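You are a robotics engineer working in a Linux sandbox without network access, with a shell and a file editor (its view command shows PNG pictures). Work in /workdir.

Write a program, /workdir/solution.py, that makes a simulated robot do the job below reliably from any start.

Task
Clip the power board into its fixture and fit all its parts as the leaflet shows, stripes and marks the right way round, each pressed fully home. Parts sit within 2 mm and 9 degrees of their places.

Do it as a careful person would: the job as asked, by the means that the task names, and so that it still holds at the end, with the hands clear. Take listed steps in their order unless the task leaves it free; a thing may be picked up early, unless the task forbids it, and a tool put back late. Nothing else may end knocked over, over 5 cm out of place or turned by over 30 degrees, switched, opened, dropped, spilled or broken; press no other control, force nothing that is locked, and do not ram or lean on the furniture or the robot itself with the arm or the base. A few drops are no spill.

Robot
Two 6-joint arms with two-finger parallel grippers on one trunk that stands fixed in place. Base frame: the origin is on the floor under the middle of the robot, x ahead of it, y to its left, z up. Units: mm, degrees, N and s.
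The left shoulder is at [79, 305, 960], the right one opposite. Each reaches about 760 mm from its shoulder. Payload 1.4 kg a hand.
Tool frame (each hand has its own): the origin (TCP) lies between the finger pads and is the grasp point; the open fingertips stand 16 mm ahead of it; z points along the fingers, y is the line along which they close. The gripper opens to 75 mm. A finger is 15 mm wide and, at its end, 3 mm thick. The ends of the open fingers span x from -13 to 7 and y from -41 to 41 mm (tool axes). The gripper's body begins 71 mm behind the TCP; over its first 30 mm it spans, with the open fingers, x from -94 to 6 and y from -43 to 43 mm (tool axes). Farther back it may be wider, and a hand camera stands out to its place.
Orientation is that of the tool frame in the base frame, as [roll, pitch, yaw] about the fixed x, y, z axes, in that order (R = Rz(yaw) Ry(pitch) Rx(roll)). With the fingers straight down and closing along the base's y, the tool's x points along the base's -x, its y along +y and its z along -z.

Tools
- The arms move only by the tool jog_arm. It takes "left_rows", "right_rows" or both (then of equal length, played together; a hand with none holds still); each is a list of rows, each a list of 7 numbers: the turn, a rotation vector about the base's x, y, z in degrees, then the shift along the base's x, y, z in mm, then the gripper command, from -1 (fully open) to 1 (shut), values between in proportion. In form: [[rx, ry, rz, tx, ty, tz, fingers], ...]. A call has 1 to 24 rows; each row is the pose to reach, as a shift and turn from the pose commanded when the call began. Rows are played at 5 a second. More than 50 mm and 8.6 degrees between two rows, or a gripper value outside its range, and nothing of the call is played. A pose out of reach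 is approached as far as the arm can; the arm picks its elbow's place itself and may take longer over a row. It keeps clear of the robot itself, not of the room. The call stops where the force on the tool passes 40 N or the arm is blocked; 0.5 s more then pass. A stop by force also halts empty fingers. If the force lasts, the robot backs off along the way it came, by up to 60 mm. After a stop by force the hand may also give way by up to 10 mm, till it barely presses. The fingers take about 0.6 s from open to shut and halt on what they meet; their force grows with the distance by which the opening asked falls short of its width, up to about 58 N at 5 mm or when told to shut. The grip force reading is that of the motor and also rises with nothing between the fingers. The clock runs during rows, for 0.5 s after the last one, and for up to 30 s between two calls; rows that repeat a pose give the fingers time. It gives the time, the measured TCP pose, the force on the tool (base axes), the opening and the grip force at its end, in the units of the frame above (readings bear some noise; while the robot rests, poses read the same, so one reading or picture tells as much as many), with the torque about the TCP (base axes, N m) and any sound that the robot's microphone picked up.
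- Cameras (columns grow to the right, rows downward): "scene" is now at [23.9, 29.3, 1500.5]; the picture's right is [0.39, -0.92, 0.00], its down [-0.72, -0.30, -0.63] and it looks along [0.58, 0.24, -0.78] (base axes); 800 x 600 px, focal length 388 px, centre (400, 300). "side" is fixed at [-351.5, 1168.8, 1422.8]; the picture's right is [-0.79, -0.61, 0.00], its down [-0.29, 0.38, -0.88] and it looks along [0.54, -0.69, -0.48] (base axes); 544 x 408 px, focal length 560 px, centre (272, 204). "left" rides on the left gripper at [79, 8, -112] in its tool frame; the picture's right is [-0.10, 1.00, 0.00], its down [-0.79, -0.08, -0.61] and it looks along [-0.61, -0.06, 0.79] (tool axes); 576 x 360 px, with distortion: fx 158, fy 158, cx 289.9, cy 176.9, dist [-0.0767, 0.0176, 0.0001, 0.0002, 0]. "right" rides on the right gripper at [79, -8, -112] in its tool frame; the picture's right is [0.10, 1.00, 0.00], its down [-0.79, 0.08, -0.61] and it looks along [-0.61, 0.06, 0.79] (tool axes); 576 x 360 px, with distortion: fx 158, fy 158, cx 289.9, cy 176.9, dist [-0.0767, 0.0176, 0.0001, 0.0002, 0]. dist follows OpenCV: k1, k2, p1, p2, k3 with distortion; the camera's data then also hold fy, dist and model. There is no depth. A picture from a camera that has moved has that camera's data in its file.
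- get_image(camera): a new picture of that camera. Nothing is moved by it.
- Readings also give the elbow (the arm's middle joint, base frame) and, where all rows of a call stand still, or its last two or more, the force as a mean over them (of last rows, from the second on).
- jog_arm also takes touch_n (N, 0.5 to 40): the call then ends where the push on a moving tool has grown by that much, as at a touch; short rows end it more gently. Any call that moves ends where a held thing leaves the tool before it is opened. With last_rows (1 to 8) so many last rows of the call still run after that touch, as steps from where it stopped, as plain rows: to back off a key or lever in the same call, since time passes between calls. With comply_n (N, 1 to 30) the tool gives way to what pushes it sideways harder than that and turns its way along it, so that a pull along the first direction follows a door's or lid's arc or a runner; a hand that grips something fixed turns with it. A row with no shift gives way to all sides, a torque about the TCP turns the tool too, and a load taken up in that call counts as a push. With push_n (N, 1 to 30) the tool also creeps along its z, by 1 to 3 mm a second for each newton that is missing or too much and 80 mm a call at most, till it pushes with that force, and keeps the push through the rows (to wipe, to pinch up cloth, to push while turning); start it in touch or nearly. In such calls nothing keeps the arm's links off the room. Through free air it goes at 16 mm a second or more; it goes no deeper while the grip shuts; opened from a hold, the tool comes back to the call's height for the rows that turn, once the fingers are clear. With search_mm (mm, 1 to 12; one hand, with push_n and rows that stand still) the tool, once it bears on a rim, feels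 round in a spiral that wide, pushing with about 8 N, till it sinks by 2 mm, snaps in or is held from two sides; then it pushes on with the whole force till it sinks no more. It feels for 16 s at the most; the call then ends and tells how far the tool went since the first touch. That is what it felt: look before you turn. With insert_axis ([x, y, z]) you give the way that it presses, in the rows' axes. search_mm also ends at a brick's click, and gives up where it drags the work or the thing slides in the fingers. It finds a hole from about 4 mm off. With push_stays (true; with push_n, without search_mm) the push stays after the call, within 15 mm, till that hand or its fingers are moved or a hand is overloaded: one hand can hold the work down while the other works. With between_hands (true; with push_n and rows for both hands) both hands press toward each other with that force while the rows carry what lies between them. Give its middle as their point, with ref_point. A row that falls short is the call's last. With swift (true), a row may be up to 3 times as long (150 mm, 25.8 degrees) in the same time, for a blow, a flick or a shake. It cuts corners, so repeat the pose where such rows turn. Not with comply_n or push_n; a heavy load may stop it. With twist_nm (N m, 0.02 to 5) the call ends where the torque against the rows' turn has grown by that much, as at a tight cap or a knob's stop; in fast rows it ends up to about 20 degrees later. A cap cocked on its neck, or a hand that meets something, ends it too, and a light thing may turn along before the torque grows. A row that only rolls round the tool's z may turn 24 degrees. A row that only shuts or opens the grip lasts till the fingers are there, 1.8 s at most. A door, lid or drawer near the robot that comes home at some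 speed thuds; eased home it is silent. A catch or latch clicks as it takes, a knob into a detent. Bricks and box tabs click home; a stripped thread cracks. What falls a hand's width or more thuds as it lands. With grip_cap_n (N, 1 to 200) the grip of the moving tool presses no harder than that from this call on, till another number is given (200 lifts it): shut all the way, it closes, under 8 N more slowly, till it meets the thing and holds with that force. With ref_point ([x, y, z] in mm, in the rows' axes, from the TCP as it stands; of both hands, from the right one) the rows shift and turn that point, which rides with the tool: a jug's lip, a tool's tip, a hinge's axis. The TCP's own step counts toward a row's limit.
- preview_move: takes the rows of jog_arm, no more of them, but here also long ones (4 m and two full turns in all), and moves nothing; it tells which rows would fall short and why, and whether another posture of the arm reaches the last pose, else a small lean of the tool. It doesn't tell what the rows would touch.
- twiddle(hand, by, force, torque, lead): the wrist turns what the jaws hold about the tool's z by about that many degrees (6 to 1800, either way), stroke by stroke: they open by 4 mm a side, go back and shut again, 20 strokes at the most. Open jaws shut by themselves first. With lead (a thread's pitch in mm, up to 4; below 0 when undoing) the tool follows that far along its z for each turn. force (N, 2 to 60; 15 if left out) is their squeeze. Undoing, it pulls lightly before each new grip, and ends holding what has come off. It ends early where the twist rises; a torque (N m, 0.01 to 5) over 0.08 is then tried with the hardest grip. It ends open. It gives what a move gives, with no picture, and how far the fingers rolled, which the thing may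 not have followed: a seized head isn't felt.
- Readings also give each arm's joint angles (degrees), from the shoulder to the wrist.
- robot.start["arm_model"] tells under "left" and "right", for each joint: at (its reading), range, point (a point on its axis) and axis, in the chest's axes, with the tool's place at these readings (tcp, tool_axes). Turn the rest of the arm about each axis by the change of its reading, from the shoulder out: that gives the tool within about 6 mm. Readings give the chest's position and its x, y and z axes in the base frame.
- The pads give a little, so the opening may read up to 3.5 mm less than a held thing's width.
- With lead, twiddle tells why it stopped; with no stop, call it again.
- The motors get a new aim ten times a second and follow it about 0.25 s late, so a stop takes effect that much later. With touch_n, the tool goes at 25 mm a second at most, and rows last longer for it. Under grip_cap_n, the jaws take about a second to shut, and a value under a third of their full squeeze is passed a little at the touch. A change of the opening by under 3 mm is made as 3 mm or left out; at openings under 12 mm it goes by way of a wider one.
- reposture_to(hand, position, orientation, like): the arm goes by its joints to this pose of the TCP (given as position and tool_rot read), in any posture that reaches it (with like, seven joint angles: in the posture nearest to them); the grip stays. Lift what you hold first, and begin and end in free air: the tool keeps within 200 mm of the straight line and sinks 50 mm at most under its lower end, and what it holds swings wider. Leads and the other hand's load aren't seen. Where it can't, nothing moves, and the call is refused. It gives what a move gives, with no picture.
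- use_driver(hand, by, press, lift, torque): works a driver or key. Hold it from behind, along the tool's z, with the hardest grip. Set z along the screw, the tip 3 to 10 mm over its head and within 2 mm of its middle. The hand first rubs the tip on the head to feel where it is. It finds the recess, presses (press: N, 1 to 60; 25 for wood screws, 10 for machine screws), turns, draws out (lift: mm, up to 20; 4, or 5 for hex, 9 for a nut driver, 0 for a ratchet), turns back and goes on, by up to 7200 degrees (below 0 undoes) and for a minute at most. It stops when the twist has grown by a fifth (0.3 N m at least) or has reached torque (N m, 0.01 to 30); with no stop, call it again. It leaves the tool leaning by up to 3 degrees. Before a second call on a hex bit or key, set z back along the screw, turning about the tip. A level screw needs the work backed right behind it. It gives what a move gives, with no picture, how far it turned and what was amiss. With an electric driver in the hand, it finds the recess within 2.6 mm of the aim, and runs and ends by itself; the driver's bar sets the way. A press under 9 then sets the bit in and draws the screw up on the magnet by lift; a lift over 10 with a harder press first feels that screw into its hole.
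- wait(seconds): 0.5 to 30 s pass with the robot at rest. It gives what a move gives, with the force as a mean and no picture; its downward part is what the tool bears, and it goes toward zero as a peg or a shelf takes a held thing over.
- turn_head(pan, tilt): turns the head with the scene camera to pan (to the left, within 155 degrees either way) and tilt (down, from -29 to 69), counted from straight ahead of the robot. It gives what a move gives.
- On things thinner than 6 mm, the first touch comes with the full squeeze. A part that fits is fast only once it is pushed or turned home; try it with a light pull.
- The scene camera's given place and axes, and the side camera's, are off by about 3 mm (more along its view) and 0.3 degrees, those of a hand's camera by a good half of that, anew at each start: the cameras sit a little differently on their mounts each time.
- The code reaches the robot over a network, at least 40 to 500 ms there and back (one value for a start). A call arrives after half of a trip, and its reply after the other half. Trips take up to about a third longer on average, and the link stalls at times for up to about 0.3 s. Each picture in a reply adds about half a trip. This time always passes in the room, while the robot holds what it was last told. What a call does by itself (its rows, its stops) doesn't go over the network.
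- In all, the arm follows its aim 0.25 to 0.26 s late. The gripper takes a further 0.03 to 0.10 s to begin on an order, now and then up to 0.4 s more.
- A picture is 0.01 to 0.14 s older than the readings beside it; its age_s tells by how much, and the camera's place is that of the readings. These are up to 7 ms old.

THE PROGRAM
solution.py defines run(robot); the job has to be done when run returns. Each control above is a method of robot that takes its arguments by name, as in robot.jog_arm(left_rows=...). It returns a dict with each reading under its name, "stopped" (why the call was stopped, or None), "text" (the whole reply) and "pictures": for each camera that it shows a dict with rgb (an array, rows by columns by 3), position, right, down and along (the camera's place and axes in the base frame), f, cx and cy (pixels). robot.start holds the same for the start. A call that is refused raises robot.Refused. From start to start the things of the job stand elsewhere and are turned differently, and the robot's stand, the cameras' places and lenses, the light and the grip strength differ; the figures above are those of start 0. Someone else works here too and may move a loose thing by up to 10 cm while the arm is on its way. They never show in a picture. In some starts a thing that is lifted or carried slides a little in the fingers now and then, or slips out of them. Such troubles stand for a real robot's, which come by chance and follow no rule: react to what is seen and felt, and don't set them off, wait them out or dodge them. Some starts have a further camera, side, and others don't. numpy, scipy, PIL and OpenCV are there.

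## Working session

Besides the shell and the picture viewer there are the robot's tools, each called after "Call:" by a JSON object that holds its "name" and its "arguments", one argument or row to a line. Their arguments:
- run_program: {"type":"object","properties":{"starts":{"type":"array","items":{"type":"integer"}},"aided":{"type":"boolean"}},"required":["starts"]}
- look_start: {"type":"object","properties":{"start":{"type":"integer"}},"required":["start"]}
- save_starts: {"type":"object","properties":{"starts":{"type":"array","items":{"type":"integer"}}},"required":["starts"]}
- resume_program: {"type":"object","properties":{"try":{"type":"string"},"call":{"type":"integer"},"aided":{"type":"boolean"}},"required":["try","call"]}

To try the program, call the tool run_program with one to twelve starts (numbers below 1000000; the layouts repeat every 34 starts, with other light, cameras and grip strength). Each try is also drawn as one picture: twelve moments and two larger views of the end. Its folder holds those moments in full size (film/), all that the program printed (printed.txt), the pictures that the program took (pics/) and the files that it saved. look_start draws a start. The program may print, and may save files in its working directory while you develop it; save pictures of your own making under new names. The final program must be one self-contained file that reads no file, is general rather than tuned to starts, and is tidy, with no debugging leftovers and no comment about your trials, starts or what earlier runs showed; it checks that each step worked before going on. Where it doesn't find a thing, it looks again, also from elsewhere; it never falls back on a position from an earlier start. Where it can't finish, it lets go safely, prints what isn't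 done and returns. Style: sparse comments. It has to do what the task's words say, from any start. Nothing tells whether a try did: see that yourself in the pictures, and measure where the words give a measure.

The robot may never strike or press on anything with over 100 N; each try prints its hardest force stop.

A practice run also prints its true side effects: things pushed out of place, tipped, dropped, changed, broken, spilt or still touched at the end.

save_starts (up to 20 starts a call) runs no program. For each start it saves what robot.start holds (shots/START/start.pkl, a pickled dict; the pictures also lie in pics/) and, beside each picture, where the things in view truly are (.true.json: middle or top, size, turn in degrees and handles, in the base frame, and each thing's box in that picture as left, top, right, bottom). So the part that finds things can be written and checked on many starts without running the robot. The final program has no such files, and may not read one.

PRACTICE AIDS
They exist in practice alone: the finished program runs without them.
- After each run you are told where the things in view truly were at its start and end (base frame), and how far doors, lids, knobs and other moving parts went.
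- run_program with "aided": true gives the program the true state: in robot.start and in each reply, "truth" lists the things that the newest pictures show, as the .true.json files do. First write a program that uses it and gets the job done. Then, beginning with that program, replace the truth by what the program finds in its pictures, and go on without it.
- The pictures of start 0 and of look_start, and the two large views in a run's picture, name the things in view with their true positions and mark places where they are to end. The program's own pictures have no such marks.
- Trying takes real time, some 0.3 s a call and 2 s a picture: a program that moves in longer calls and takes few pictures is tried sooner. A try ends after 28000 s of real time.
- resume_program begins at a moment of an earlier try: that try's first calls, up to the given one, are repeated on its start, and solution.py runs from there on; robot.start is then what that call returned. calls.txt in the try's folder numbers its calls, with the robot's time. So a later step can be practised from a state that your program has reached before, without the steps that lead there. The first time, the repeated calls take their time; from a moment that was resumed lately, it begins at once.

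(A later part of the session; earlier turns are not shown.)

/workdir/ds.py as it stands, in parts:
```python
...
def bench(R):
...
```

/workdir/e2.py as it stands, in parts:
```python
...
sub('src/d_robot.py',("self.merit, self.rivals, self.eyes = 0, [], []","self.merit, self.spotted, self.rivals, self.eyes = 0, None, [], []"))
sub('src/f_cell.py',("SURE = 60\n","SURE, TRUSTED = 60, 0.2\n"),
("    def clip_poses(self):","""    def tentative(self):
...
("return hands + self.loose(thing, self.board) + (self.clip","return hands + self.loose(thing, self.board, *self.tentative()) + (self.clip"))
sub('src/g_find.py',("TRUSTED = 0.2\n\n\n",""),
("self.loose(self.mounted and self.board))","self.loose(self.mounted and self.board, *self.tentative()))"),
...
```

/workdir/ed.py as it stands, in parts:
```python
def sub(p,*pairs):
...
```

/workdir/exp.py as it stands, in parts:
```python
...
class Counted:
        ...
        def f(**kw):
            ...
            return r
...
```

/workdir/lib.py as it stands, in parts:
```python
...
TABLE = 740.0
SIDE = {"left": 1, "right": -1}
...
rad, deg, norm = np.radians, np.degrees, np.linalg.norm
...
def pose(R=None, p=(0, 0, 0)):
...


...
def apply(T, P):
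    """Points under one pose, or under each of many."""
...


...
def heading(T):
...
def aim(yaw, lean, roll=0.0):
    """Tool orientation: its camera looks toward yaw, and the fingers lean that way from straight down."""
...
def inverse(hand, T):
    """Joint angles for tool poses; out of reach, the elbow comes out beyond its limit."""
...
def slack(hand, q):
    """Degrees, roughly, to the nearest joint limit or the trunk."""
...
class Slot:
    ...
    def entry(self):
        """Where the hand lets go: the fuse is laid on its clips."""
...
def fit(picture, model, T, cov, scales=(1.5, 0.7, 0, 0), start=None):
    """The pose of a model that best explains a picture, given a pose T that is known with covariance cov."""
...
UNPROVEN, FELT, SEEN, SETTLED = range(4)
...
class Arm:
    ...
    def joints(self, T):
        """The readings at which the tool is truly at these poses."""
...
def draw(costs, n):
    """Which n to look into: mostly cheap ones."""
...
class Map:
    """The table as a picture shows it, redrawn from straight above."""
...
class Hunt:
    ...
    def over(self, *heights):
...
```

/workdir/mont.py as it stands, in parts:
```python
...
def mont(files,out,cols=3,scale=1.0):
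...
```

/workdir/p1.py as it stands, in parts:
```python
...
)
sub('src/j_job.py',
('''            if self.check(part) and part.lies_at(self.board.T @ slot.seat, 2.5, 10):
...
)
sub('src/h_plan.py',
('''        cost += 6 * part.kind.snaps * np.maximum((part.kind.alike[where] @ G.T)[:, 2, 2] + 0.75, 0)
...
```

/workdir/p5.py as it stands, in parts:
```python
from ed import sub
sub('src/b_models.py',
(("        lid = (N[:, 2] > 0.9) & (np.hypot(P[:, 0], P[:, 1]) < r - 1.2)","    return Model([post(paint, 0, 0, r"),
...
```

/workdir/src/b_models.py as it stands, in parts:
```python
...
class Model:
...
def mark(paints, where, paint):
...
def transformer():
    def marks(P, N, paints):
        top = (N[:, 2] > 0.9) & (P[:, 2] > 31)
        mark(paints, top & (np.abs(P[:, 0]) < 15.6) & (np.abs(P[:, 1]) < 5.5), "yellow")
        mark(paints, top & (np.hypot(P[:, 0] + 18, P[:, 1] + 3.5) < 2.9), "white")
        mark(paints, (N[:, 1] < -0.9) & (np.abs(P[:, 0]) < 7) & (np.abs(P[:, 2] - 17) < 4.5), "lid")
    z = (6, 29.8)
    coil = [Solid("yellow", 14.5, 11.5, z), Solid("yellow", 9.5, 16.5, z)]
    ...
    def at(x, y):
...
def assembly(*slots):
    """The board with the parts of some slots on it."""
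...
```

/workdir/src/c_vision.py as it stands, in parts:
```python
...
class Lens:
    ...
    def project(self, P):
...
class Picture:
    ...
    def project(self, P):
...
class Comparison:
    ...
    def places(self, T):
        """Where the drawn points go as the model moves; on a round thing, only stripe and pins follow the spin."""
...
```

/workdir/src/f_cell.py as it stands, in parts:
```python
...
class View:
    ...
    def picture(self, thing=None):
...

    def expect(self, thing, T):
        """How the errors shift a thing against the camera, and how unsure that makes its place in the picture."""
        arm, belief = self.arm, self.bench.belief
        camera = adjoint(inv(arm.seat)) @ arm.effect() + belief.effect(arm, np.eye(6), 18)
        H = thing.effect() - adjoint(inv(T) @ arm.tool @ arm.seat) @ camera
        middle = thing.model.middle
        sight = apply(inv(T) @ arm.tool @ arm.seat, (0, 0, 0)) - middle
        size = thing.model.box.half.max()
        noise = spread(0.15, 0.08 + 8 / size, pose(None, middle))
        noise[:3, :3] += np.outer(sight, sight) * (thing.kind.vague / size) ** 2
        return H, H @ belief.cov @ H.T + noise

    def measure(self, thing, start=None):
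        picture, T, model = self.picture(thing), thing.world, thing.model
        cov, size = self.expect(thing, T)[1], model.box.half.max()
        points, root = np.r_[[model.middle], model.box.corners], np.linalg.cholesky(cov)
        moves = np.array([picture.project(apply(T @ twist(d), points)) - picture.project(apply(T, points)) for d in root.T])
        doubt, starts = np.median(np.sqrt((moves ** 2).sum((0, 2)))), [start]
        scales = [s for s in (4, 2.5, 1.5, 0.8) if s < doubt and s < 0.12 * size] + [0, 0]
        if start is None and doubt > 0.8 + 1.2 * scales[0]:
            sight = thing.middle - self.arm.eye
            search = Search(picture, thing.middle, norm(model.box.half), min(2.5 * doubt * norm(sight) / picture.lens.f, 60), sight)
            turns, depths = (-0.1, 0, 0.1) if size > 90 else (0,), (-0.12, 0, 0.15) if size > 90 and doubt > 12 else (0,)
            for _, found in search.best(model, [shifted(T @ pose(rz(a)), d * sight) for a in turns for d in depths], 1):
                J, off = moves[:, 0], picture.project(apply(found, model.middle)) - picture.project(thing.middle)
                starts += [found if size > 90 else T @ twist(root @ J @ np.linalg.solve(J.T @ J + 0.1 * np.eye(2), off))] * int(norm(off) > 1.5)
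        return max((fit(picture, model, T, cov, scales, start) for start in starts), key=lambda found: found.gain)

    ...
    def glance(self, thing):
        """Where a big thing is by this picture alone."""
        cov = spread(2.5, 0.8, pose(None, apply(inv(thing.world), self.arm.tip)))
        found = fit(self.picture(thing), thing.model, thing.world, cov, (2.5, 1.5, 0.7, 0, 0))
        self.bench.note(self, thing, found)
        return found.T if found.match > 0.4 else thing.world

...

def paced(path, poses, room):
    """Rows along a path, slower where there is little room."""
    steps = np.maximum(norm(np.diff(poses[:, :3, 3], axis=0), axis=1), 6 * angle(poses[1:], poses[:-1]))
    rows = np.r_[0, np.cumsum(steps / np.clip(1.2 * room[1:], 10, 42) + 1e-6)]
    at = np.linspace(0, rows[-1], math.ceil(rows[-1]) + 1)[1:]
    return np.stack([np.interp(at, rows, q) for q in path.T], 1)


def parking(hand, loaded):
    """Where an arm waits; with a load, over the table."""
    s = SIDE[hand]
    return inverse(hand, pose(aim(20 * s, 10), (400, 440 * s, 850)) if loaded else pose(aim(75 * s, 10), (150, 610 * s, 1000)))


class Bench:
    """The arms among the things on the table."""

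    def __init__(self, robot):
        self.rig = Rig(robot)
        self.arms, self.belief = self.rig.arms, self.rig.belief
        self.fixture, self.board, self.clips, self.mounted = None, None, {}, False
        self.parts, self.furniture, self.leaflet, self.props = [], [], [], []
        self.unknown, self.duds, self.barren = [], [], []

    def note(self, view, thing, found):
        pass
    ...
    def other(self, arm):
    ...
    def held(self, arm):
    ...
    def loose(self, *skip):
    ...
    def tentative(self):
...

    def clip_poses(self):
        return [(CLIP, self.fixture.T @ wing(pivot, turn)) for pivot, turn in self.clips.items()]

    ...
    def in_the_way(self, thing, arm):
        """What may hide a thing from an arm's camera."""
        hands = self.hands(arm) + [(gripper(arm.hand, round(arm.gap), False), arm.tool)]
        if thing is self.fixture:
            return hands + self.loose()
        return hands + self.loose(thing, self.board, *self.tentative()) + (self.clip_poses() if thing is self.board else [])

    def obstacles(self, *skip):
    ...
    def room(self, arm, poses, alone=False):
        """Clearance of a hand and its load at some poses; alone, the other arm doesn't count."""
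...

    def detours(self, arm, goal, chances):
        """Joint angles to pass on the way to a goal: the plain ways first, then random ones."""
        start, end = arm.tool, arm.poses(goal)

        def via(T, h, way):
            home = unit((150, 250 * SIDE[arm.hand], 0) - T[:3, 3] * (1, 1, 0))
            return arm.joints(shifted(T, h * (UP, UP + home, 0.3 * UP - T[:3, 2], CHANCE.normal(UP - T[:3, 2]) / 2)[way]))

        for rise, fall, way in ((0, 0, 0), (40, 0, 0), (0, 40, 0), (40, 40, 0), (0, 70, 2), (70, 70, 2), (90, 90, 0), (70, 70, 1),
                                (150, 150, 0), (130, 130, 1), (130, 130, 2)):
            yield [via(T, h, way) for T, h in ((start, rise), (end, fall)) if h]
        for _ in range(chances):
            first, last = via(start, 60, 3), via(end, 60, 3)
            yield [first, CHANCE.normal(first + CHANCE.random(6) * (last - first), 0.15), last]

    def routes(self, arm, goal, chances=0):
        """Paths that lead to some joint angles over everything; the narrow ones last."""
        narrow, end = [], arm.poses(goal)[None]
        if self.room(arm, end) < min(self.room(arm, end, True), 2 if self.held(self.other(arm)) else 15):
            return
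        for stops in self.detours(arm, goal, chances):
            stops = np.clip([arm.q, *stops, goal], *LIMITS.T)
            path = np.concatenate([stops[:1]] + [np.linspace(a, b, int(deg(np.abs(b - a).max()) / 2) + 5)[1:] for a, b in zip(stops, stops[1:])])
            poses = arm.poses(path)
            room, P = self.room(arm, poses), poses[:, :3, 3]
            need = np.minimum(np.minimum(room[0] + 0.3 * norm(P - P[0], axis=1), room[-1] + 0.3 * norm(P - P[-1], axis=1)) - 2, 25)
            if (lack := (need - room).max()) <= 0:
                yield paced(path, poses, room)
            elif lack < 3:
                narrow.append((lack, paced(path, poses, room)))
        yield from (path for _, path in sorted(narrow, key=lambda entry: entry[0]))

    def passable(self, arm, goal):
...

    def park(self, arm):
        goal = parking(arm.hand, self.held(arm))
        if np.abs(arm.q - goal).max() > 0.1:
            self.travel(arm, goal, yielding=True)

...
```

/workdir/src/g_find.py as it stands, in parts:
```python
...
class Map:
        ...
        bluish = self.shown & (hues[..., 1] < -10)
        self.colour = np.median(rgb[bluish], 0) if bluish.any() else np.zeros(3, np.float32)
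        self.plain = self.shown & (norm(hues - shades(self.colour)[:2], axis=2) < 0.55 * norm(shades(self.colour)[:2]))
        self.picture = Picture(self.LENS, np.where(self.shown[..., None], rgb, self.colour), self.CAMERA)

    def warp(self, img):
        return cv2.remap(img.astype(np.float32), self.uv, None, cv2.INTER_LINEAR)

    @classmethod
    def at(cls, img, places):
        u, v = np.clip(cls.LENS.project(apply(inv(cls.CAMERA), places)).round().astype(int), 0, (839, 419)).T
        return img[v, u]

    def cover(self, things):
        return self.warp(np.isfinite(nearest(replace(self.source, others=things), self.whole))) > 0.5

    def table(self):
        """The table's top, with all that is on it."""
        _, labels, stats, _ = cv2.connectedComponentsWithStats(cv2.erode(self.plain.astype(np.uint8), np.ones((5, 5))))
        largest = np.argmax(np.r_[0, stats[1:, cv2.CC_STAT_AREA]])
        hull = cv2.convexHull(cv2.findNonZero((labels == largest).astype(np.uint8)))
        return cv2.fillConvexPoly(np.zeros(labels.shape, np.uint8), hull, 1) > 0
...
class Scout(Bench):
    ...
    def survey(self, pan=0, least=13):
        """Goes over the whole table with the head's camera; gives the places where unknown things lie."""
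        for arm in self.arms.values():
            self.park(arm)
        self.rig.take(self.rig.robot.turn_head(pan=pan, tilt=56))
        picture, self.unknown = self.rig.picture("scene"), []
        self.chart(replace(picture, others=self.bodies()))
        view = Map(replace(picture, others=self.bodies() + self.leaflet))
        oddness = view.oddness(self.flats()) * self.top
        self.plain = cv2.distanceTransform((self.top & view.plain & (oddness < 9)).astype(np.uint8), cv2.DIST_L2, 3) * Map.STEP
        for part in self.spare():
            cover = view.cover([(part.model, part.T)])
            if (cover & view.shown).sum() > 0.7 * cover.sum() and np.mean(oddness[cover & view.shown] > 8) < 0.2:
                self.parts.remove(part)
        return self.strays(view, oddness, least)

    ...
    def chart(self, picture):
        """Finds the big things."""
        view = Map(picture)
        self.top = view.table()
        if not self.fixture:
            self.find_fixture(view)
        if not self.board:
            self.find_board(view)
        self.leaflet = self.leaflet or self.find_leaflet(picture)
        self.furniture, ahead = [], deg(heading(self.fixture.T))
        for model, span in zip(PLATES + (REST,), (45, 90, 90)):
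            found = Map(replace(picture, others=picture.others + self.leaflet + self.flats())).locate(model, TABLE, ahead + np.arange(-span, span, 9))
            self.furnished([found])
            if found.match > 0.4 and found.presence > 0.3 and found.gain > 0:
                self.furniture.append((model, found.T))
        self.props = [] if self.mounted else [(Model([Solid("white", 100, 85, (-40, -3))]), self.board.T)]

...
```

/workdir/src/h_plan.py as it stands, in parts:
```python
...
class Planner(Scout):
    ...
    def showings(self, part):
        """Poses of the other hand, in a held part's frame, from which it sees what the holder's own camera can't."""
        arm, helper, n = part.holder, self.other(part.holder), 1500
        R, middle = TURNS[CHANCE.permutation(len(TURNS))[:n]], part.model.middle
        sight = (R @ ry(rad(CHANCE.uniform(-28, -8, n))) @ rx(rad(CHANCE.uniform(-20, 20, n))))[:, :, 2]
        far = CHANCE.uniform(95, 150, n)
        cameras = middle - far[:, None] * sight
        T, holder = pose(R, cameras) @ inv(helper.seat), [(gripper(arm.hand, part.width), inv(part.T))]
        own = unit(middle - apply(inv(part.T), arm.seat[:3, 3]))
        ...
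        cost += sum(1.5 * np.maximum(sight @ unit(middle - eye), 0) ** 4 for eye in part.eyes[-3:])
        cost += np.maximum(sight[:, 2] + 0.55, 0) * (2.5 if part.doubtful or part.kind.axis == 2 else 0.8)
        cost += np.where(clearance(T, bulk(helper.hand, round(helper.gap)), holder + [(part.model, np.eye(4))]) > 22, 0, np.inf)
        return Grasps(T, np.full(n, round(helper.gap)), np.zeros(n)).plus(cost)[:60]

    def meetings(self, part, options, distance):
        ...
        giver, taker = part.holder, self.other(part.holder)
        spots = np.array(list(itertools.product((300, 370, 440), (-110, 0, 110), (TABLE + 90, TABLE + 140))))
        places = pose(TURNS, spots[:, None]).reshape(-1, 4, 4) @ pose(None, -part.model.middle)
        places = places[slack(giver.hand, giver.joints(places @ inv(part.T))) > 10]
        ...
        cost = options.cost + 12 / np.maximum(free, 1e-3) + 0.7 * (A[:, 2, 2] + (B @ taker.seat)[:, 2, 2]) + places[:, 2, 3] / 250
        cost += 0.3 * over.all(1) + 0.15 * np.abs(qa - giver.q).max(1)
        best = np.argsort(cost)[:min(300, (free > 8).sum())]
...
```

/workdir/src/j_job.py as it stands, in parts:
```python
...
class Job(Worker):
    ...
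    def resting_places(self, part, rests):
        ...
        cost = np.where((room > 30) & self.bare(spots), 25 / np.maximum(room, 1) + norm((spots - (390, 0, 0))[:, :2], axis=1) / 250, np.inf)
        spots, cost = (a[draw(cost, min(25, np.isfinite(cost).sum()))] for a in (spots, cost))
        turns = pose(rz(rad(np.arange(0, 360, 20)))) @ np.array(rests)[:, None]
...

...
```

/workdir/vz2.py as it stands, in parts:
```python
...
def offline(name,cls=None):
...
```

```bash
cd /workdir && cat exp.py; cat lg.py; cat vz2.py; cat t108.py; nproc; free -g
```

```text
import sys; sys.path.insert(0,'/workdir')
from lib import *
import resource,pickle,time,os,json,traceback
from dev import fixture_from,things
np.set_printoptions(precision=1,suppress=True,linewidth=200)
NAME={'signal header':'header','cartridge fuse':'fuse','ring choke':'choke','board relay':'relay','finned regulator':'regulator'}
def tw(T): return untwist(T)*[1,1,1,57.3,57.3,57.3]
def show(c,size=200,gam=.7):
    ims=[c.seen,np.where(c.free[...,None],c.drawn,0)]
    k=size/max(c.seen.shape[:2]); ims=[(255*(i.clip(0,255)/255)**gam).astype(np.uint8) for i in ims]
    return np.hstack([cv2.resize(i[::-1,::-1,::-1],None,fx=k,fy=k,interpolation=cv2.INTER_CUBIC) for i in ims])
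CAP=[4200];WALL=[1e99];T0=time.time()
def learned(a,short):
    ways,points=axes(a.hand,links(a.hand,a.q))
    with open('learn.txt','a') as f: print(json.dumps([a.rig.reply['t'],a.hand,a.weight,a.clamped,*[np.round(deg(x),3).tolist() for x in (short,a.droop,a.friction,np.sign(a.lead)/57.2958,np.cross(ways,a.reading[:3,3]-points)[:,2]/1000/STIFFNESS)]]),file=f)
Arm.learned=learned
class Counted:
    "counts the calls, and keeps what stopped them"
    def __init__(s,r,n=0): s.true=[];s.r=r;s.n=n;s.start=r.start;s.Refused=r.Refused;s.log=print
    def __getattr__(s,k):
        def f(**kw):
            s.n+=1;r=getattr(s.r,k)(**kw)
            if r.get('t',0)>CAP[0] or time.time()>WALL[0]: raise SystemExit
            extra=[l[:150] for l in r['text'].split('\n') if l.startswith('stopped') or 'other arm' in l or 'out of reach' in l or 'sound' in l or 'heard' in l]
            if extra: s.log('  !!' if k!='preview_move' else '  ??',extra)
            if k=='get_image' and 'truth' in r: s.true=things(r['truth'])
            return r
        return f
def kindof(n): return Kind(OPEN_FIXTURE) if n=='fixture' else BOARD if n=='board' else KINDS[n]
class Dev(Job):
    n=0;cheat=True
    def log(s,*a):
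        with open('log.txt','a') as f: print(f"{s.rig.reply['t']:.0f}",*[round(float(x),2) if isinstance(x,(float,np.floating)) else x for x in a],file=f)
    def keep(s,view,thing,**kw):
        s.n+=1;p=view.picture(thing)
        if not hasattr(view,'file'): view.file=f'shot{s.n:03d}.png';cv2.imwrite(view.file,p.rgb[...,::-1])
        lab=lambda t:(t.name,t.world)
        pickle.dump(dict(name=thing and thing.name,hand=view.arm.hand,file=view.file,f=p.lens.f,centre=p.lens.centre,dist=p.lens.dist,soft=p.lens.softness,camera=p.camera,T=thing and thing.world,
            tools=[(a.hand,a.gap,a.tool) for a in s.arms.values()],held=getattr(thing,'holder',None) and thing.holder.hand,others=[lab(t) for t in s.parts if t is not thing],**kw),open(f'fit{s.n:03d}.pkl','wb'))
    def offtruth(s,thing,view=None):
        if not hasattr(s,'piv'): s.piv={t['name']:t for n in (startno()%34,) for c in ('scene','side','left','right') if os.path.exists(f:=f'/workdir/shots/{n}/pics/000_{c}.true.json') for t in json.load(open(f))['things'] if 'pivot' in t} if startno()<34 else {}
        true=getattr(view,'true',s.rig.robot.true);s.piv.update({t['name']:t for t in true if 'pivot' in t})
        mine=[t for t in true if NAME.get(t['name'],t['name'])==thing.name]
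        if len({n.split()[1] for n in s.piv})<2 or not mine: return ''
        T=shifted(fixture_from(s.piv.values())[0],-.9*UP)@inv(s.fixture.T)@thing.world;c=apply(T,thing.model.box.centre);t=min(mine,key=lambda t:norm(c-t['centre']))
        d=c-t['centre'];return f"|T {d[0]:.0f} {d[1]:.0f} {d[2]:.0f} y{(deg(heading(T))-t['yaw']+180)%360-180:.0f} t{deg(math.acos(T[2,2].clip(-1,1)))-t['tilt']:.0f}"
    def note(s,view,thing,found):
        s.keep(view,thing,match=found.match,off=s.offtruth(thing,view))
        s.log('  see',s.n,view.arm.hand[0],thing.name[:9],round(found.match,2),int(found.gain),round(found.presence,2),*([tw(inv(view.before)@thing.world).round().astype(int)] if thing.name not in('board','fixture') and getattr(view,'whose',0) is thing else []),s.offtruth(thing,view))
        if found.last: cv2.imwrite(f'fit{s.n:03d}.jpg',show(found.last))
    def weighed(s,part,ways,fits):
        o=sorted(range(len(fits)),key=lambda k:-ways[k][1]-fits[k].gain)
        s.log('  weigh',len(ways),[(k,int(ways[k][1]),int(fits[k].gain)) for k in o[:4]])
    def identified(s,place,found):
        s.keep(View.last,None,place=place,true=View.last.true,k=0);s.log('ident',s.n,place[:2],*[f"{n[:8]} {sc:.0f} M{m:.2f} m{f[0][1].match:.2f} p{f[0][1].presence:.2f} |" for sc,m,n,f in found])
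        for sc,m,n,f in sorted(found,key=lambda e:e[0]):
            if f[0][1].last: cv2.imwrite(f'fit{s.n:03d}.jpg',show(f[0][1].last))
    def furnished(s,f): s.log(' furn',[(int(e.gain),round(float(e.match),2)) for e in f])
    def charted(s,view,odd):
        s.n+=1;p=view.source;cv2.imwrite(f'scene{s.n:03d}.png',p.rgb[...,::-1]);pickle.dump((dict(f=p.lens.f,cx=p.lens.centre[0]+.5,cy=p.lens.centre[1]+.5),p.camera,{h:a.q for h,a in s.arms.items()}),open(f'scene{s.n:03d}.pkl','wb'))
        cv2.imwrite(f'odd{s.n:03d}.jpg',np.vstack([view.picture.rgb[...,::-1].astype(np.uint8),cv2.cvtColor(np.clip(odd*8,0,255).astype(np.uint8),cv2.COLOR_GRAY2BGR)]))
    def dabbed(s,part,k,spot,landed,turn): s.log('  dab',k,spot,landed,turn)
    def pressed(s,arm,push): s.log('  press',push,arm.force,*[tw(inv(s.board.T)@p.world)[:3] for p in s.parts if p.holder])
    def planned(s,part,a,b,G): s.log('plan',part.name,a,getattr(b,'hand',b),G and (G.width[0],tw(G.T[0])))
    def troubled(s,t): s.log('TROUBLE',t,'@'+'.'.join(f.name for f in traceback.extract_tb(t.__traceback__)[-4:-1]),*[deg(a.q).round().astype(int) for a in s.arms.values() if 'hand' in str(t) or 'arm' in str(t)])
    def truth(s,cam='scene'): return things(s.rig.robot.get_image(camera=cam)['truth'])
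    def mark(s,what):
        s.log('==',what,'call',s.rig.robot.n,'cpu',int(time.process_time()),'MB',resource.getrusage(0).ru_maxrss//1024);dump(s,f'state{s.rig.robot.n}.pkl')
    def seize(s,arm,part):
        w=part.world;r=super().seize(arm,part);s.log('  seize',arm.hand,r,arm.gap,part.width,tw(inv(w)@part.world));return r
    def gauge(s,p): w=p.T;super().gauge(p);s.log('  gauged',tw(inv(p.T)),'moved',tw(inv(w)@p.T))
    def turned_round(s,off): s.way=tw(off)
    def sits(s,part,view):
        r=super().sits(part,view);s.log('  sits',r,SLOTS.index(part.slot),s.way,int(part.credit));return r
    def slid(s,x): s.log('  shift',x);return x
    def belongs(s,*a): r=super().belongs(*a);r and s.log('  belongs');return r
    def read_clip(s,arm,p): super().read_clip(arm,p);s.log('  clip',p,arm.hand,s.clips[p])
_obs=View.observe
def observe(s,thing,least=.5): s.before=thing.world;s.whose=thing;return _obs(s,thing,least)
View.observe=observe
def allthings(b): return [t for t in b.belief.spans if isinstance(t,Thing)]
def dump(b,name):
    r,lenses,rep,fu=b.rig.robot,b.rig.lenses,b.rig.reply,(b.furniture,b.leaflet)
    for t in allthings(b): t.kind=t.model=None
    b.rig.robot=b.rig.reply=None;b.furniture,b.leaflet=[[(m.solids,T) for m,T in x] for x in fu];b.calls=r.n
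    b.rig.lenses={k:(dict(f=l.f,cx=l.centre[0]+.5,cy=l.centre[1]+.5,dist=l.dist),l.height,l.width,l.softness) for k,l in lenses.items()}
    c=b.__class__;b.__class__=Dev;pickle.dump(b,open(name,'wb'));b.__class__=c;b.rig.robot,b.rig.lenses,b.rig.reply,(b.furniture,b.leaflet)=r,lenses,rep,fu;rekind(b)
def rekind(b):
    for t in allthings(b):
        t.kind=kindof(t.name);t.model=t.kind.model
        if t.slot: t.slot=SLOTS[SLOTS.index(t.slot)]
def load(robot,name,cls=None):
    b=pickle.load(open('/workdir/runs/'+name+'.pkl','rb'));b.__class__=cls or b.__class__;b.rig.robot=Counted(robot,b.calls);b.rig.robot.log=b.log;b.rig.reply=robot.start;b.n=0
    if not hasattr(b,'leaflet'): b.leaflet,b.props,b.duds=b.hiders[:1],[],[];[setattr(t,'slides',0) for t in allthings(b)]
    for k,(d,h,w,soft) in b.rig.lenses.items(): b.rig.lenses[k]=Lens(dict(d,rgb=np.zeros((h,w,3))));b.rig.lenses[k].softness=soft
    b.furniture,b.leaflet=[[(Model(s),T) for s,T in x] for x in (b.furniture,b.leaflet)];rekind(b);return b
def txt(b): return [l for l in b.rig.reply['text'].split('\n') if (l.split(':')[0] not in b.rig.reply or l.startswith('stopped')) and 'joints allow' not in l and 'stops so far' not in l]+[b.rig.reply['stopped']]
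_init=View.__init__
def init(s,*a): _init(s,*a);View.last=s;s.true=s.bench.rig.robot.true
View.__init__=init
def begin(robot,cls=Dev):
    r=Counted(robot);b=cls(r);r.log=b.log;return b
def startno(): return int(os.getcwd().split('start')[-1].split('_')[0])

def go(robot,state=None,upto=99,cls=Dev,skip=()):
    b=load(robot,state,cls) if state else begin(robot,cls)
    first=getattr(b,'stage',0);bad=0
    for k,(name,step) in zip(range(upto),b.steps()):
        if k>=first and k not in skip:
            b.stage=k;b.mishap=b.mishap and Trouble('x');b.mark(f'{k} {name}')
            try:
                if m:=b.attempt(step): raise m
            except SystemExit: b.log('FAILED cap');return b
            except Exception as e:
                b.log('FAILED',e if isinstance(e,Trouble) else traceback.format_exc()[-900:]);print('failed',name);bad+=1
                b.mishap=Trouble('x')
                if k<3 or bad>2: return b
    b.stage=k+1;b.mark('end')
    return b
import sys,glob,re
run=sorted(glob.glob(f'runs/{sys.argv[1]}*'))[0] if not glob.glob(f'runs/{sys.argv[1]}') else f'runs/{sys.argv[1]}';a,b=map(float,sys.argv[2:4]);drop=sys.argv[4] if len(sys.argv)>4 else 'board 0|fixture 0|furn'
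dabs=[]
for l in open(run+'/log.txt'):
    m=re.match(r'(\d+) ',l)
    if m: t=int(m[1])
    if not a<=t<=b or re.search(drop,l): continue
    l=re.sub(r'\s+',' ',l).replace('[ ','[').replace('np.int64','').replace('array','').replace('. ',' ').replace('.]',']').replace('-0 ','0 ').replace(', ',',').replace(' 0.',' .').replace('-0.','-.')
    if ' dab ' in l: dabs.append(l);continue
    if dabs: print(dabs[-1],'z:',' '.join(d.split(']')[1].split()[-1] for d in dabs[:-1]));dabs=[]
    print(l[:170])
from exp import *
from mont import mont
import glob
_L={}
def rec(run,n):
    R=min(glob.glob(f'/workdir/runs/{run}*'),key=len);d=pickle.load(open(f'{R}/fit{n:03d}.pkl','rb'));rgb=cv2.imread(f"{R}/{d['file']}")[...,::-1]
    key=(R,d['hand'])
    if key not in _L: _L[key]=Lens(dict(f=d['f'],cx=d['centre'][0]+.5,cy=d['centre'][1]+.5,dist=d['dist'],rgb=rgb))
    _L[key].softness=d['soft']
    return Picture(_L[key],rgb,d['camera'],[(gripper(h,round(g),h!=d['hand']),T) for h,g,T in d['tools']]+[(KINDS[n].model,T) for n,T in d['others']]),d
def crop(P,c,r=45,size=240,gam=.65):
    u,v=P.project(np.array(c,float));u=int(u);v=int(v)
    i=np.pad(P.rgb,((r,r),(r,r),(0,0)))[v:v+2*r,u:u+2*r]
    return cv2.resize((255*(i[::-1,::-1,::-1]/255)**gam).astype(np.uint8),(size,size),interpolation=cv2.INTER_CUBIC)
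class Dummy:
    start={'t':0};Refused=Exception
def offline(name,cls=None):
    b=load(Dummy(),name,cls);b.log=print;return b
def multi(model,T,Ps,cov=None,n=3):
    for it in range(n):
        c=spread(4,8,pose(None,model.middle)) if cov is None or it else cov
        for P in Ps:
            e=fit(P,model,T,c+spread(.5,.3),(1.5,.8,0,0) if not it else (.7,0,0))
            if e.match>.3: T,c=e.T,e.cov
    return T
def shows(model,T,Ps,size=200,cov=None):
    es=[fit(P,model,T,cov if cov is not None else spread(1,1),(0,0)) for P in Ps];print([round(float(e.match),2) for e in es])
    return [show(e.last,size) for e in es if e.last]
from vz2 import *
ims=[];m=KINDS['transformer'].model
for n in (407,412,415,439,443,450):
    P,r=rec('049_start142',n)
    for a in (math.pi,0):
        e=fit(P,m,r['T']@pose(rz(a)),spread(1,3,pose(None,m.middle)),(.7,0,0));print(n,round(e.match,2),int(e.gain),end=' | ');ims.append(show(e.last))
mont(ims,'v/a.png',4,.85)
2
               total        used        free      shared  buff/cache   available
Mem:               3           0           3           0           0           3
Swap:              0           0           0
```

```bash
cd /workdir && cp -r src src_bak16 && cat > /tmp/e1.py <<'E'
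from ed import sub
sub('src/b_models.py',
('''        mark(paints, (N[:, 1] < -0.9) & (np.abs(P[:, 0]) < 7) & (np.abs(P[:, 2] - 17) < 4.5), "lid")
''','''        for paint, w, h in (("white", 9.2, 4), ("lid", 7.2, 1.7)):
            mark(paints, (N[:, 1] < -0.9) & (np.abs(P[:, 0]) < w) & (np.abs(P[:, 2] - 18.5) < h), paint)
'''))
sub('src/f_cell.py',
('''    def expect(self, thing, T):''','''    def model(self, thing):
        return assembly(*[part.slot for part in self.bench.built_in()]) if thing is self.bench.board else thing.model

    def expect(self, thing, T):'''),
('''        picture, T, model = self.picture(thing), thing.world, thing.model
        cov, size = self.expect(thing, T)[1], model.box.half.max()
        points, root = np.r_[[model.middle], model.box.corners], np.linalg.cholesky(cov)''','''        picture, T, model = self.picture(thing), thing.world, self.model(thing)
        cov, size = self.expect(thing, T)[1], model.box.half.max()
        points, root = np.r_[[thing.model.middle], thing.model.box.corners], np.linalg.cholesky(cov)'''),
('''picture.project(apply(found, model.middle)) - picture.project(thing.middle)''','''picture.project(apply(found, points[0])) - picture.project(thing.middle)'''),
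('''        found = fit(self.picture(thing), thing.model, thing.world, cov, (2.5, 1.5, 0.7, 0, 0))''','''        found = fit(self.picture(thing), self.model(thing), thing.world, cov, (2.5, 1.5, 0.7, 0))'''),
('''    def clip_poses(self):''','''    def built_in(self):
        return [part for part in self.parts if part.slot and part.proof >= SEEN]

    def clip_poses(self):'''),
('''        return hands + self.loose(thing, self.board, *self.tentative()) + (self.clip_poses() if thing is self.board else [])
''','''        if thing is self.board:
            return hands + self.loose(thing, *self.tentative(), *self.built_in()) + self.clip_poses()
        return hands + self.loose(thing, self.board, *self.tentative())
'''))
E
python /tmp/e1.py 2>&1 || (cp /tmp/e1.py e_.py && python e_.py); python build.py; rm -f v/*; python t108.py; cat > t109.py <<'E'
from vz2 import *
for R in sorted(glob.glob('runs/049_start*')):
    if not os.path.isdir(R): continue
    st=sorted(glob.glob(R+'/state*.pkl'),key=lambda f:int(f.split('state')[1][:-4]))
    b=offline(st[min(9,len(st)-1)][5:-4])
    if not hasattr(b,'top'): continue
    D=cv2.distanceTransform(b.top.astype(np.uint8),cv2.DIST_L2,3)*2
    P=np.array([b.fixture.T[:3,3],(300,0,749),(370,-110,749),(370,110,749),(440,0,749),(400,440,749),(400,-440,749),(470,440,749),(470,-440,749)])
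    print(R[-3:],b.fixture.T[:2,3].round(),round(deg(heading(b.fixture.T))+90),Map.at(D,P).round(), 'parts',np.sort(Map.at(D,np.array([p.middle for p in b.parts]))).round()[:6])
E
python t109.py
```

```text
407 0.85 761 | 407 0.76 554 | 412 0.85 713 | 412 0.76 489 | 415 0.83 873 | 415 0.74 644 | 439 0.82 475 | 439 0.76 458 | 443 0.9 606 | 443 0.89 486 | 450 0.42 -105 | 450 0.42 -185 | 137 [468. -64.] -14 [223.  46. 139.  88. 180.  37. 189. 106. 258.] parts [ 0. 10. 32. 47. 65. 80.]
138 [439.  78.] 2 [218.  80. 145. 153. 214. 189. 157. 258. 155.] parts [ 27.  40.  42.  48.  78. 103.]
140 [432.  58.] -13 [218.  92. 160. 153. 225. 108. 185. 177. 201.] parts [ 0. 13. 50. 61. 73. 80.]
141 [473. -32.] -7 [220.  50. 130. 105. 183.  96. 189. 164. 258.] parts [23. 42. 53. 55. 57. 82.]
142 [516. -50.] 6 [220.  17.  74.  97. 151. 156.  69. 186. 138.] parts [38. 44. 59. 65. 75. 76.]
143 [478.   1.] -1 [218.  46. 115. 113. 180. 136. 145. 204. 214.] parts [46. 53. 59. 71. 71. 80.]
144 [462. 237.] 12 [222.  20.  67. 111. 154. 189.  27. 258.  17.] parts [29. 38. 78. 81. 84. 90.]
147 [430. 133.] 15 [220.  68. 109. 162. 201. 182.  53. 251. 122.] parts [  0.   0.  45.  96.  99. 172.]
148 [489.  56.] 11 [222.  29.  78. 120. 163. 189.  42. 258. 111.] parts [32. 40. 44. 44. 76. 88.]
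149 [ 499. -283.] -32 [225.   0.  26.   0.  27.   0. 189.   0. 258.] parts [270.]
150 [395.  91.] 1 [185.  94. 162. 162. 227. 189. 142. 258. 141.] parts [ 0.  2.  4. 32. 61. 67.]
151 [423.  29.] -11 [212.  94. 162. 155. 227. 120. 191. 189. 223.] parts [ 0. 15. 35. 40. 55. 71.]
```

```bash
cd /workdir && cat > e_.py <<'E'
from ed import sub
sub('src/f_cell.py',
('''def paced(path, poses, room):''','''def paced(path, poses, room, most):'''),
('''np.clip(1.2 * room[1:], 10, 42)''','''np.clip(1.2 * room[1:], 10, most)'''),
(('def parking(hand, loaded):','class Bench:'),''),
('''        """Paths that lead to some joint angles over everything; the narrow ones last."""
        narrow, end = [], arm.poses(goal)[None]''','''        """Paths that lead to some joint angles over everything; last those that are narrow or take a load toward the table's edge."""
        poor, end, load = [], arm.poses(goal)[None], self.held(arm)'''),
('''            if (lack := (need - room).max()) <= 0:
                yield paced(path, poses, room)
            elif lack < 3:
                narrow.append((lack, paced(path, poses, room)))
        yield from (path for _, path in sorted(narrow, key=lambda entry: entry[0]))
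''','''            risk = self.exposure(P) if load else np.zeros(1)
            lack, rash = max((need - room).max(), 0), max(risk.max() - max(risk[0], risk[-1], 0.2) - 0.12, 0)
            rows = paced(path, poses, room, 28 if load else 42)
            if lack + rash == 0:
                yield rows
            elif lack < 3:
                poor.append((lack + 2 * rash, rows))
        yield from (rows for _, rows in sorted(poor, key=lambda entry: entry[0]))
'''),
('''    def detours(self''','''    def exposure(self, places):
        """From 0 where a thing that falls will stay on the table, to 1 at its edge and beyond."""
        return np.clip(1 - Map.at(self.inland, places) / 170, 0, 1)

    def detours(self'''),
('''    def park(self, arm):
        goal = parking(arm.hand, self.held(arm))
        if np.abs''','''    def parking(self, arm):
        """Where a hand waits; with a load, low over the table."""
        s = SIDE[arm.hand]
        if not self.held(arm):
            return pose(aim(75 * s, 10), (150, 610 * s, 1000))
        spots = np.array(list(itertools.product((400, 460, 520), s * np.array((440, 500, 380, 300)), (850, 890))))
        poses = pose(aim(20 * s, 20), spots)
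        cramped = (self.room(arm, poses, True) < 24) | (slack(arm.hand, arm.joints(poses)) < 4)
        return poses[np.argmin(self.exposure(spots) + norm(spots - spots[0], axis=1) / 400 + 2 * cramped)]

    def park(self, arm):
        goal = inverse(arm.hand, self.parking(arm))
        if np.abs'''),
('''        self.unknown, self.duds, self.barren = [], [], []
''','''        self.unknown, self.duds, self.barren = [], [], []
        self.top = self.inland = self.plain = self.lookout = None
'''))
sub('src/g_find.py',
('''        self.top = view.table()
''','''        self.top = view.table()
        self.inland = Map.depths(self.top)
'''),
('''cv2.distanceTransform((self.top & view.plain & (oddness < 9)).astype(np.uint8), cv2.DIST_L2, 3) * Map.STEP''','''Map.depths(self.top & view.plain & (oddness < 9))'''),
('''    def cover(self, things):''','''    @classmethod
    def depths(cls, area):
        """How far each spot lies inside an area."""
        return cv2.distanceTransform(area.astype(np.uint8), cv2.DIST_L2, 3) * cls.STEP

    def cover(self, things):'''))
sub('src/h_plan.py',
('''        spots = np.array(list(itertools.product((300, 370, 440), (-110, 0, 110), (TABLE + 90, TABLE + 140))))
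''','''        spots = np.array(list(itertools.product(range(310, 551, 60), range(-240, 241, 80), (TABLE + 90, TABLE + 140))))
        spots = spots[np.argsort(self.exposure(spots) + norm(spots[:, :2] - (370, 0), axis=1) / 300)[:20]]
'''),
('''        cost += 0.3 * over.all(1) + 0.15''','''        cost += 0.3 * over.all(1) + 1.5 * self.exposure(places[:, :3, 3]) + 0.15'''),
('''        cost += np.maximum(sight[:, 2] + 0.55, 0) * (2.5 if part.doubtful or part.kind.axis == 2 else 0.8)
''','''        cost += np.maximum(sight[:, 2] + 0.55, 0) * (2.5 if part.doubtful or striped else 0.8)
        cost -= striped * 1.5 * (1 - abs(part.T[1, 0]) / 2) * sight[:, 0]
'''),
('''        arm, helper, n = part.holder, self.other(part.holder), 1500
''','''        arm, helper, n, striped = part.holder, self.other(part.holder), 1500, part.kind.axis == 2
'''))
sub('src/j_job.py',
('''        spots, cost = (a[draw(''','''        cost += 1.5 * self.exposure(spots)
        spots, cost = (a[draw('''))
E
python e_.py; sed -n '/^def paced/,/^class Bench/p' src/f_cell.py; python build.py; cat mock.py | head -80; cat t101.py
```

```text
def paced(path, poses, room, most):
    """Rows along a path, slower where there is little room."""
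    steps = np.maximum(norm(np.diff(poses[:, :3, 3], axis=0), axis=1), 6 * angle(poses[1:], poses[:-1]))
    rows = np.r_[0, np.cumsum(steps / np.clip(1.2 * room[1:], 10, most) + 1e-6)]
    at = np.linspace(0, rows[-1], math.ceil(rows[-1]) + 1)[1:]
    return np.stack([np.interp(at, rows, q) for q in path.T], 1)


class Bench:
from vz2 import *
class Mock:
    Refused=KeyError
    def __init__(s,b):
        s.start={'t':0};s.T={h:a.order for h,a in b.arms.items()};s.gap={h:a.gap for h,a in b.arms.items()};s.t=0;s.b=b;s.width=None
        s.pics=pickle.load(open('/workdir/shots/0/start.pkl','rb'))['pictures']
    def reply(s):
        r=dict(t=s.t,text='',stopped=None)
        for h,T in s.T.items():
            r.update({h+'_position':T[:3,3],h+'_tool_rot':Rotation.from_matrix(T[:3,:3]).as_euler('xyz',degrees=True),h+'_force':[0,0,0],h+'_finger_gap':s.gap[h],h+'_joint angles':[0]*7})
        return r
    def jog_arm(s,**k):
        for h,a in s.b.arms.items():
            if h+'_rows' in k:
                json.dumps(k);r=k[h+'_rows'][-1];s.t+=len(k[h+'_rows'])/5+.8
                q=inverse(h,pose(rotation(rad(r[:3]))@a.order[:3,:3],a.order[:3,3]+r[3:6]))
                s.T[h]=forward(h,q-np.clip(a.lead,-a.friction,a.friction)-a.droop-a.strain/STIFFNESS);s.gap[h]=37.5*(1-r[6]) or s.width or 0
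        return s.reply()
    def reposture_to(s,**k): return s.reply()
    def turn_head(s,**k): return s.reply()
    def preview_move(s,**k): json.dumps(k);print('preview');return s.reply()
    def get_image(s,camera): return dict(s.reply(),pictures=s.pics)
def mocked(name):
    b=offline(name);m=Mock(b);b.rig.robot=Counted(m);b.rig.reply=m.reply();b.note=lambda *a:0;b.mark=print
    for p in b.parts: p.credit=0
    os.makedirs('/tmp/mock',exist_ok=True);os.chdir('/tmp/mock')
    def seize(arm,part): m.width=squared(part.kind,inv(arm.tool)@part.world)[1];return Job.seize(b,arm,part)
    b.seize=seize;b.examine=lambda *a:True;b.unmoved=lambda *a:True;View.observe=lambda *a:True;View.glance=lambda s,t:t.world
    for p in b.parts+[b.board]: p.rivals=[]
    return b
from mock import *
b=mocked('048_start145/state480')
import lib
n=[0];st=Hunt.stance
def stance(s):
    r=st(s);n[0]+=1
    r[3]=0 if len(s.landings)==5 else 4.3 if len(s.landings)==2 else 5
    return r
Hunt.stance=stance
b.sits=lambda p,v:(p.eyes.append(1),True)[1]
b.filled=tuple(SLOTS[:3])
b.go_on_to(SLOTS[3])
p=[p for p in b.parts if p.slot is SLOTS[3]][0];p.slot=None;print(b.reinstate(p,SLOTS[3]))
b.fill=lambda s:0
b.look_over();b.stand_clear();print('ok',b.rig.reply['t'])
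```

```bash
cd /workdir && python lg.py 049_start138 100 700 'board 0|fixture 0|furn|weigh' | cut -c1-150 | head -70
```

```text
102 see 17 l large cap .61 -161 .43 [0 0 0 0 0 0] |T 0 0 -3 y-11 t0 
102 see 18 l large cap .61 -161 .43 [0 0 0 0 0 0] |T 0 0 -3 y-11 t0 
102 ident 19 [430.7 103.1] 
119 see 20 l large cap .55 -247 .68 [0 0 0 0 0 0] |T 0 0 -3 y-11 t0 
119 see 21 l large cap .55 -243 .67 [0 0 0 0 0 0] |T 0 0 -3 y-11 t0 
119 ident 22 [430.7 103.1] large ca 1444 M0.22 m0.54 p0.69 | 
137 see 23 l large cap .58 0 .8 [1 0 0 3 -5 -8] |T -1 1 -2 y161 t-3 
147 see 24 l large cap .75 -9 .54 [0 -2 -2 -7 -5 2] |T 1 0 -3 y172 t6 
152 see 25 l large cap .5 -87 .73 [0 0 0 0 0 0] |T 1 0 -3 y172 t6 
152 see 26 l large cap .5 -89 .73 [0 0 0 0 0 0] |T 1 0 -3 y172 t6 
152 ident 27 [431.1 102.9] 
168 see 28 l large cap .53 -53 .74 [0 0 0 0 0 0] |T 1 0 -3 y172 t6 
168 see 29 l large cap .52 -56 .74 [0 0 0 0 0 0] |T 1 0 -3 y172 t6 
168 ident 30 [431.1 102.9] 
168 TROUBLE the large capacitor is not where it was @set_aside.pick.check 
188 ident 33 [429.5 101.6] large ca 432 M0.11 m0.54 p0.65 | 
204 ident 34 [429.5 101.6] 
215 ident 35 [467.8 98.8] large ca 909 M0.23 m0.49 p0.56 | 
215 ident 36 [467.8 98.8] 
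242 ident 37 [467.9 49.1] 
253 ident 38 [467.9 49.1] 
264 ident 39 [439.6 25 ] 
274 ident 40 [439.6 25 ] 
285 ident 41 [339.8 97 ] fuse 313 M0.25 m0.91 p0.96 | 
294 ident 42 [469.6 189.5] 
307 ident 43 [469.6 189.5] fuse 154 M0.11 m0.86 p0.55 | 
321 see 44 l fuse .88 216 .89 [-1 -1 1 0 7 3] |T 0 1 -1 y0 t17 
332 see 45 l fuse .92 195 .95 [-1 0 1 0 0 -1] |T 0 2 0 y-1 t17 
334 see 46 l fuse .89 185 .94 [0 0 0 0 0 1] |T 0 2 0 y0 t17 
337 seize left True 9.0 10 [0 1 .4 0 0 0 ] 
339 see 47 l fuse .78 39 .65 [0 1 0 0 2 1] |T 1 1 -1 y0 t16 
353 see 48 l fuse .93 159 .97 [-1 -5 -3 0 1 0] |T -1 1 0 y0 t-49 
359 see 49 l fuse .85 167 .88 [1 0 0 0 -6 2] |T 0 2 0 y4 t-49 
362 see 50 l large cap .38 -343 .38 [0 0 0 0 0 0] |T 1 -5 -7 y-8 t5 
362 see 51 l large cap .38 -345 .38 [0 0 0 0 0 0] |T 1 -5 -7 y-8 t5 
362 ident 52 [431.3 97.6] 
381 see 53 l large cap .34 -342 .33 [0 0 0 0 0 0] |T 1 -5 -7 y-8 t5 
381 see 54 l large cap .34 -341 .33 [0 0 0 0 0 0] |T 1 -5 -7 y-8 t5 
381 ident 55 [431.3 97.6] 
381 TROUBLE the large capacitor is not where it was @attempt.clear_fixture.check 
403 ident 58 [432.2 103.9] large ca 359 M0.09 m0.67 p0.84 | 
420 ident 59 [432.2 103.9] 
433 ident 60 [420.5 139.8] 
444 ident 61 [420.5 139.8] 
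454 ident 62 [468.4 106.1] large ca 925 M0.23 m0.69 p0.78 | 
454 ident 63 [468.4 106.1] 
474 ident 64 [462.1 44.7] 
482 ident 65 [462.1 44.7] 
489 ident 66 [459.9 10 ] 
503 ident 67 [459.9 10 ] 
513 ident 68 [469.8 76.3] 
523 ident 69 [469.8 76.3] 
540 ident 70 [438.1 -22.2] 
550 ident 71 [438.1 -22.2] 
568 see 72 l large cap .66 110 .41 [1 -1 -1 0 -1 -14] |T 0 1 -2 y174 t1 
574 see 73 l large cap .52 -101 .71 [0 0 0 0 0 0] |T 0 1 -2 y174 t1 
574 see 74 l large cap .56 -85 .73 [0 0 0 0 0 0] |T 0 1 -2 y169 t1 
574 ident 75 [430 103.8] 
590 see 76 l large cap .52 -90 .72 [0 0 0 0 0 0] |T 0 1 -2 y169 t1 
590 see 77 l large cap .55 -93 .72 [0 0 0 0 0 0] |T 0 1 -2 y169 t1 
590 ident 78 [430 103.8] 
590 TROUBLE the large capacitor is not where it was @attempt.clear_fixture.check 
612 ident 81 [430.5 101.4] large ca 157 M0.04 m0.53 p0.66 | 
627 ident 82 [430.5 101.4] 
639 ident 83 [458.8 31.5] 
651 ident 84 [458.8 31.5] 
662 see 85 l large cap .72 41 .63 [2 2 0 -2 3 -15] |T -2 -1 0 y-14 t-4 
667 see 86 l large cap .58 -39 .37 [0 0 0 0 0 0] |T -2 -1 0 y-14 t-4 
667 see 87 l large cap .58 -46 .38 [0 0 0 0 0 0] |T -2 -1 0 y-14 t-4 
667 ident 88 [428.7 102.2] large ca 195 M0.04 m0.57 p0.59 | 
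```

```bash
cd /workdir && rm -f v/*; cat > t110.py <<'E'
from vz2 import *
import sys
R=sys.argv[1];ims=[cv2.imread(f'runs/{R}/fit{int(n):03d}.jpg') for n in sys.argv[2:]]
mont([i for i in ims if i is not None],'v/a.png',3,1)
E
python t110.py 049_start138 17 20 23 24 25 28 50 72 73; python lg.py 049_start138 700 1800 'board 0|fixture 0|furn|weigh|ident|see' | cut -c1-110 | head -30
```

```text
735 TROUBLE the large capacitor is not where it was @set_aside.pick.check 
923 TROUBLE the large capacitor is not where it was @attempt.clear_fixture.check 
1100 TROUBLE the large capacitor is not where it was @attempt.clear_fixture.check 
1313 TROUBLE the large capacitor is not where it was @attempt.clear_fixture.check 
1418 TROUBLE the large capacitor is not where it was @attempt.clear_fixture.check 
1732 seize left True 23.8 25 [0.1 .2 0 .1 0 0 ] 
1799 TROUBLE the header is not where it was @attempt.clear_fixture.check 
```

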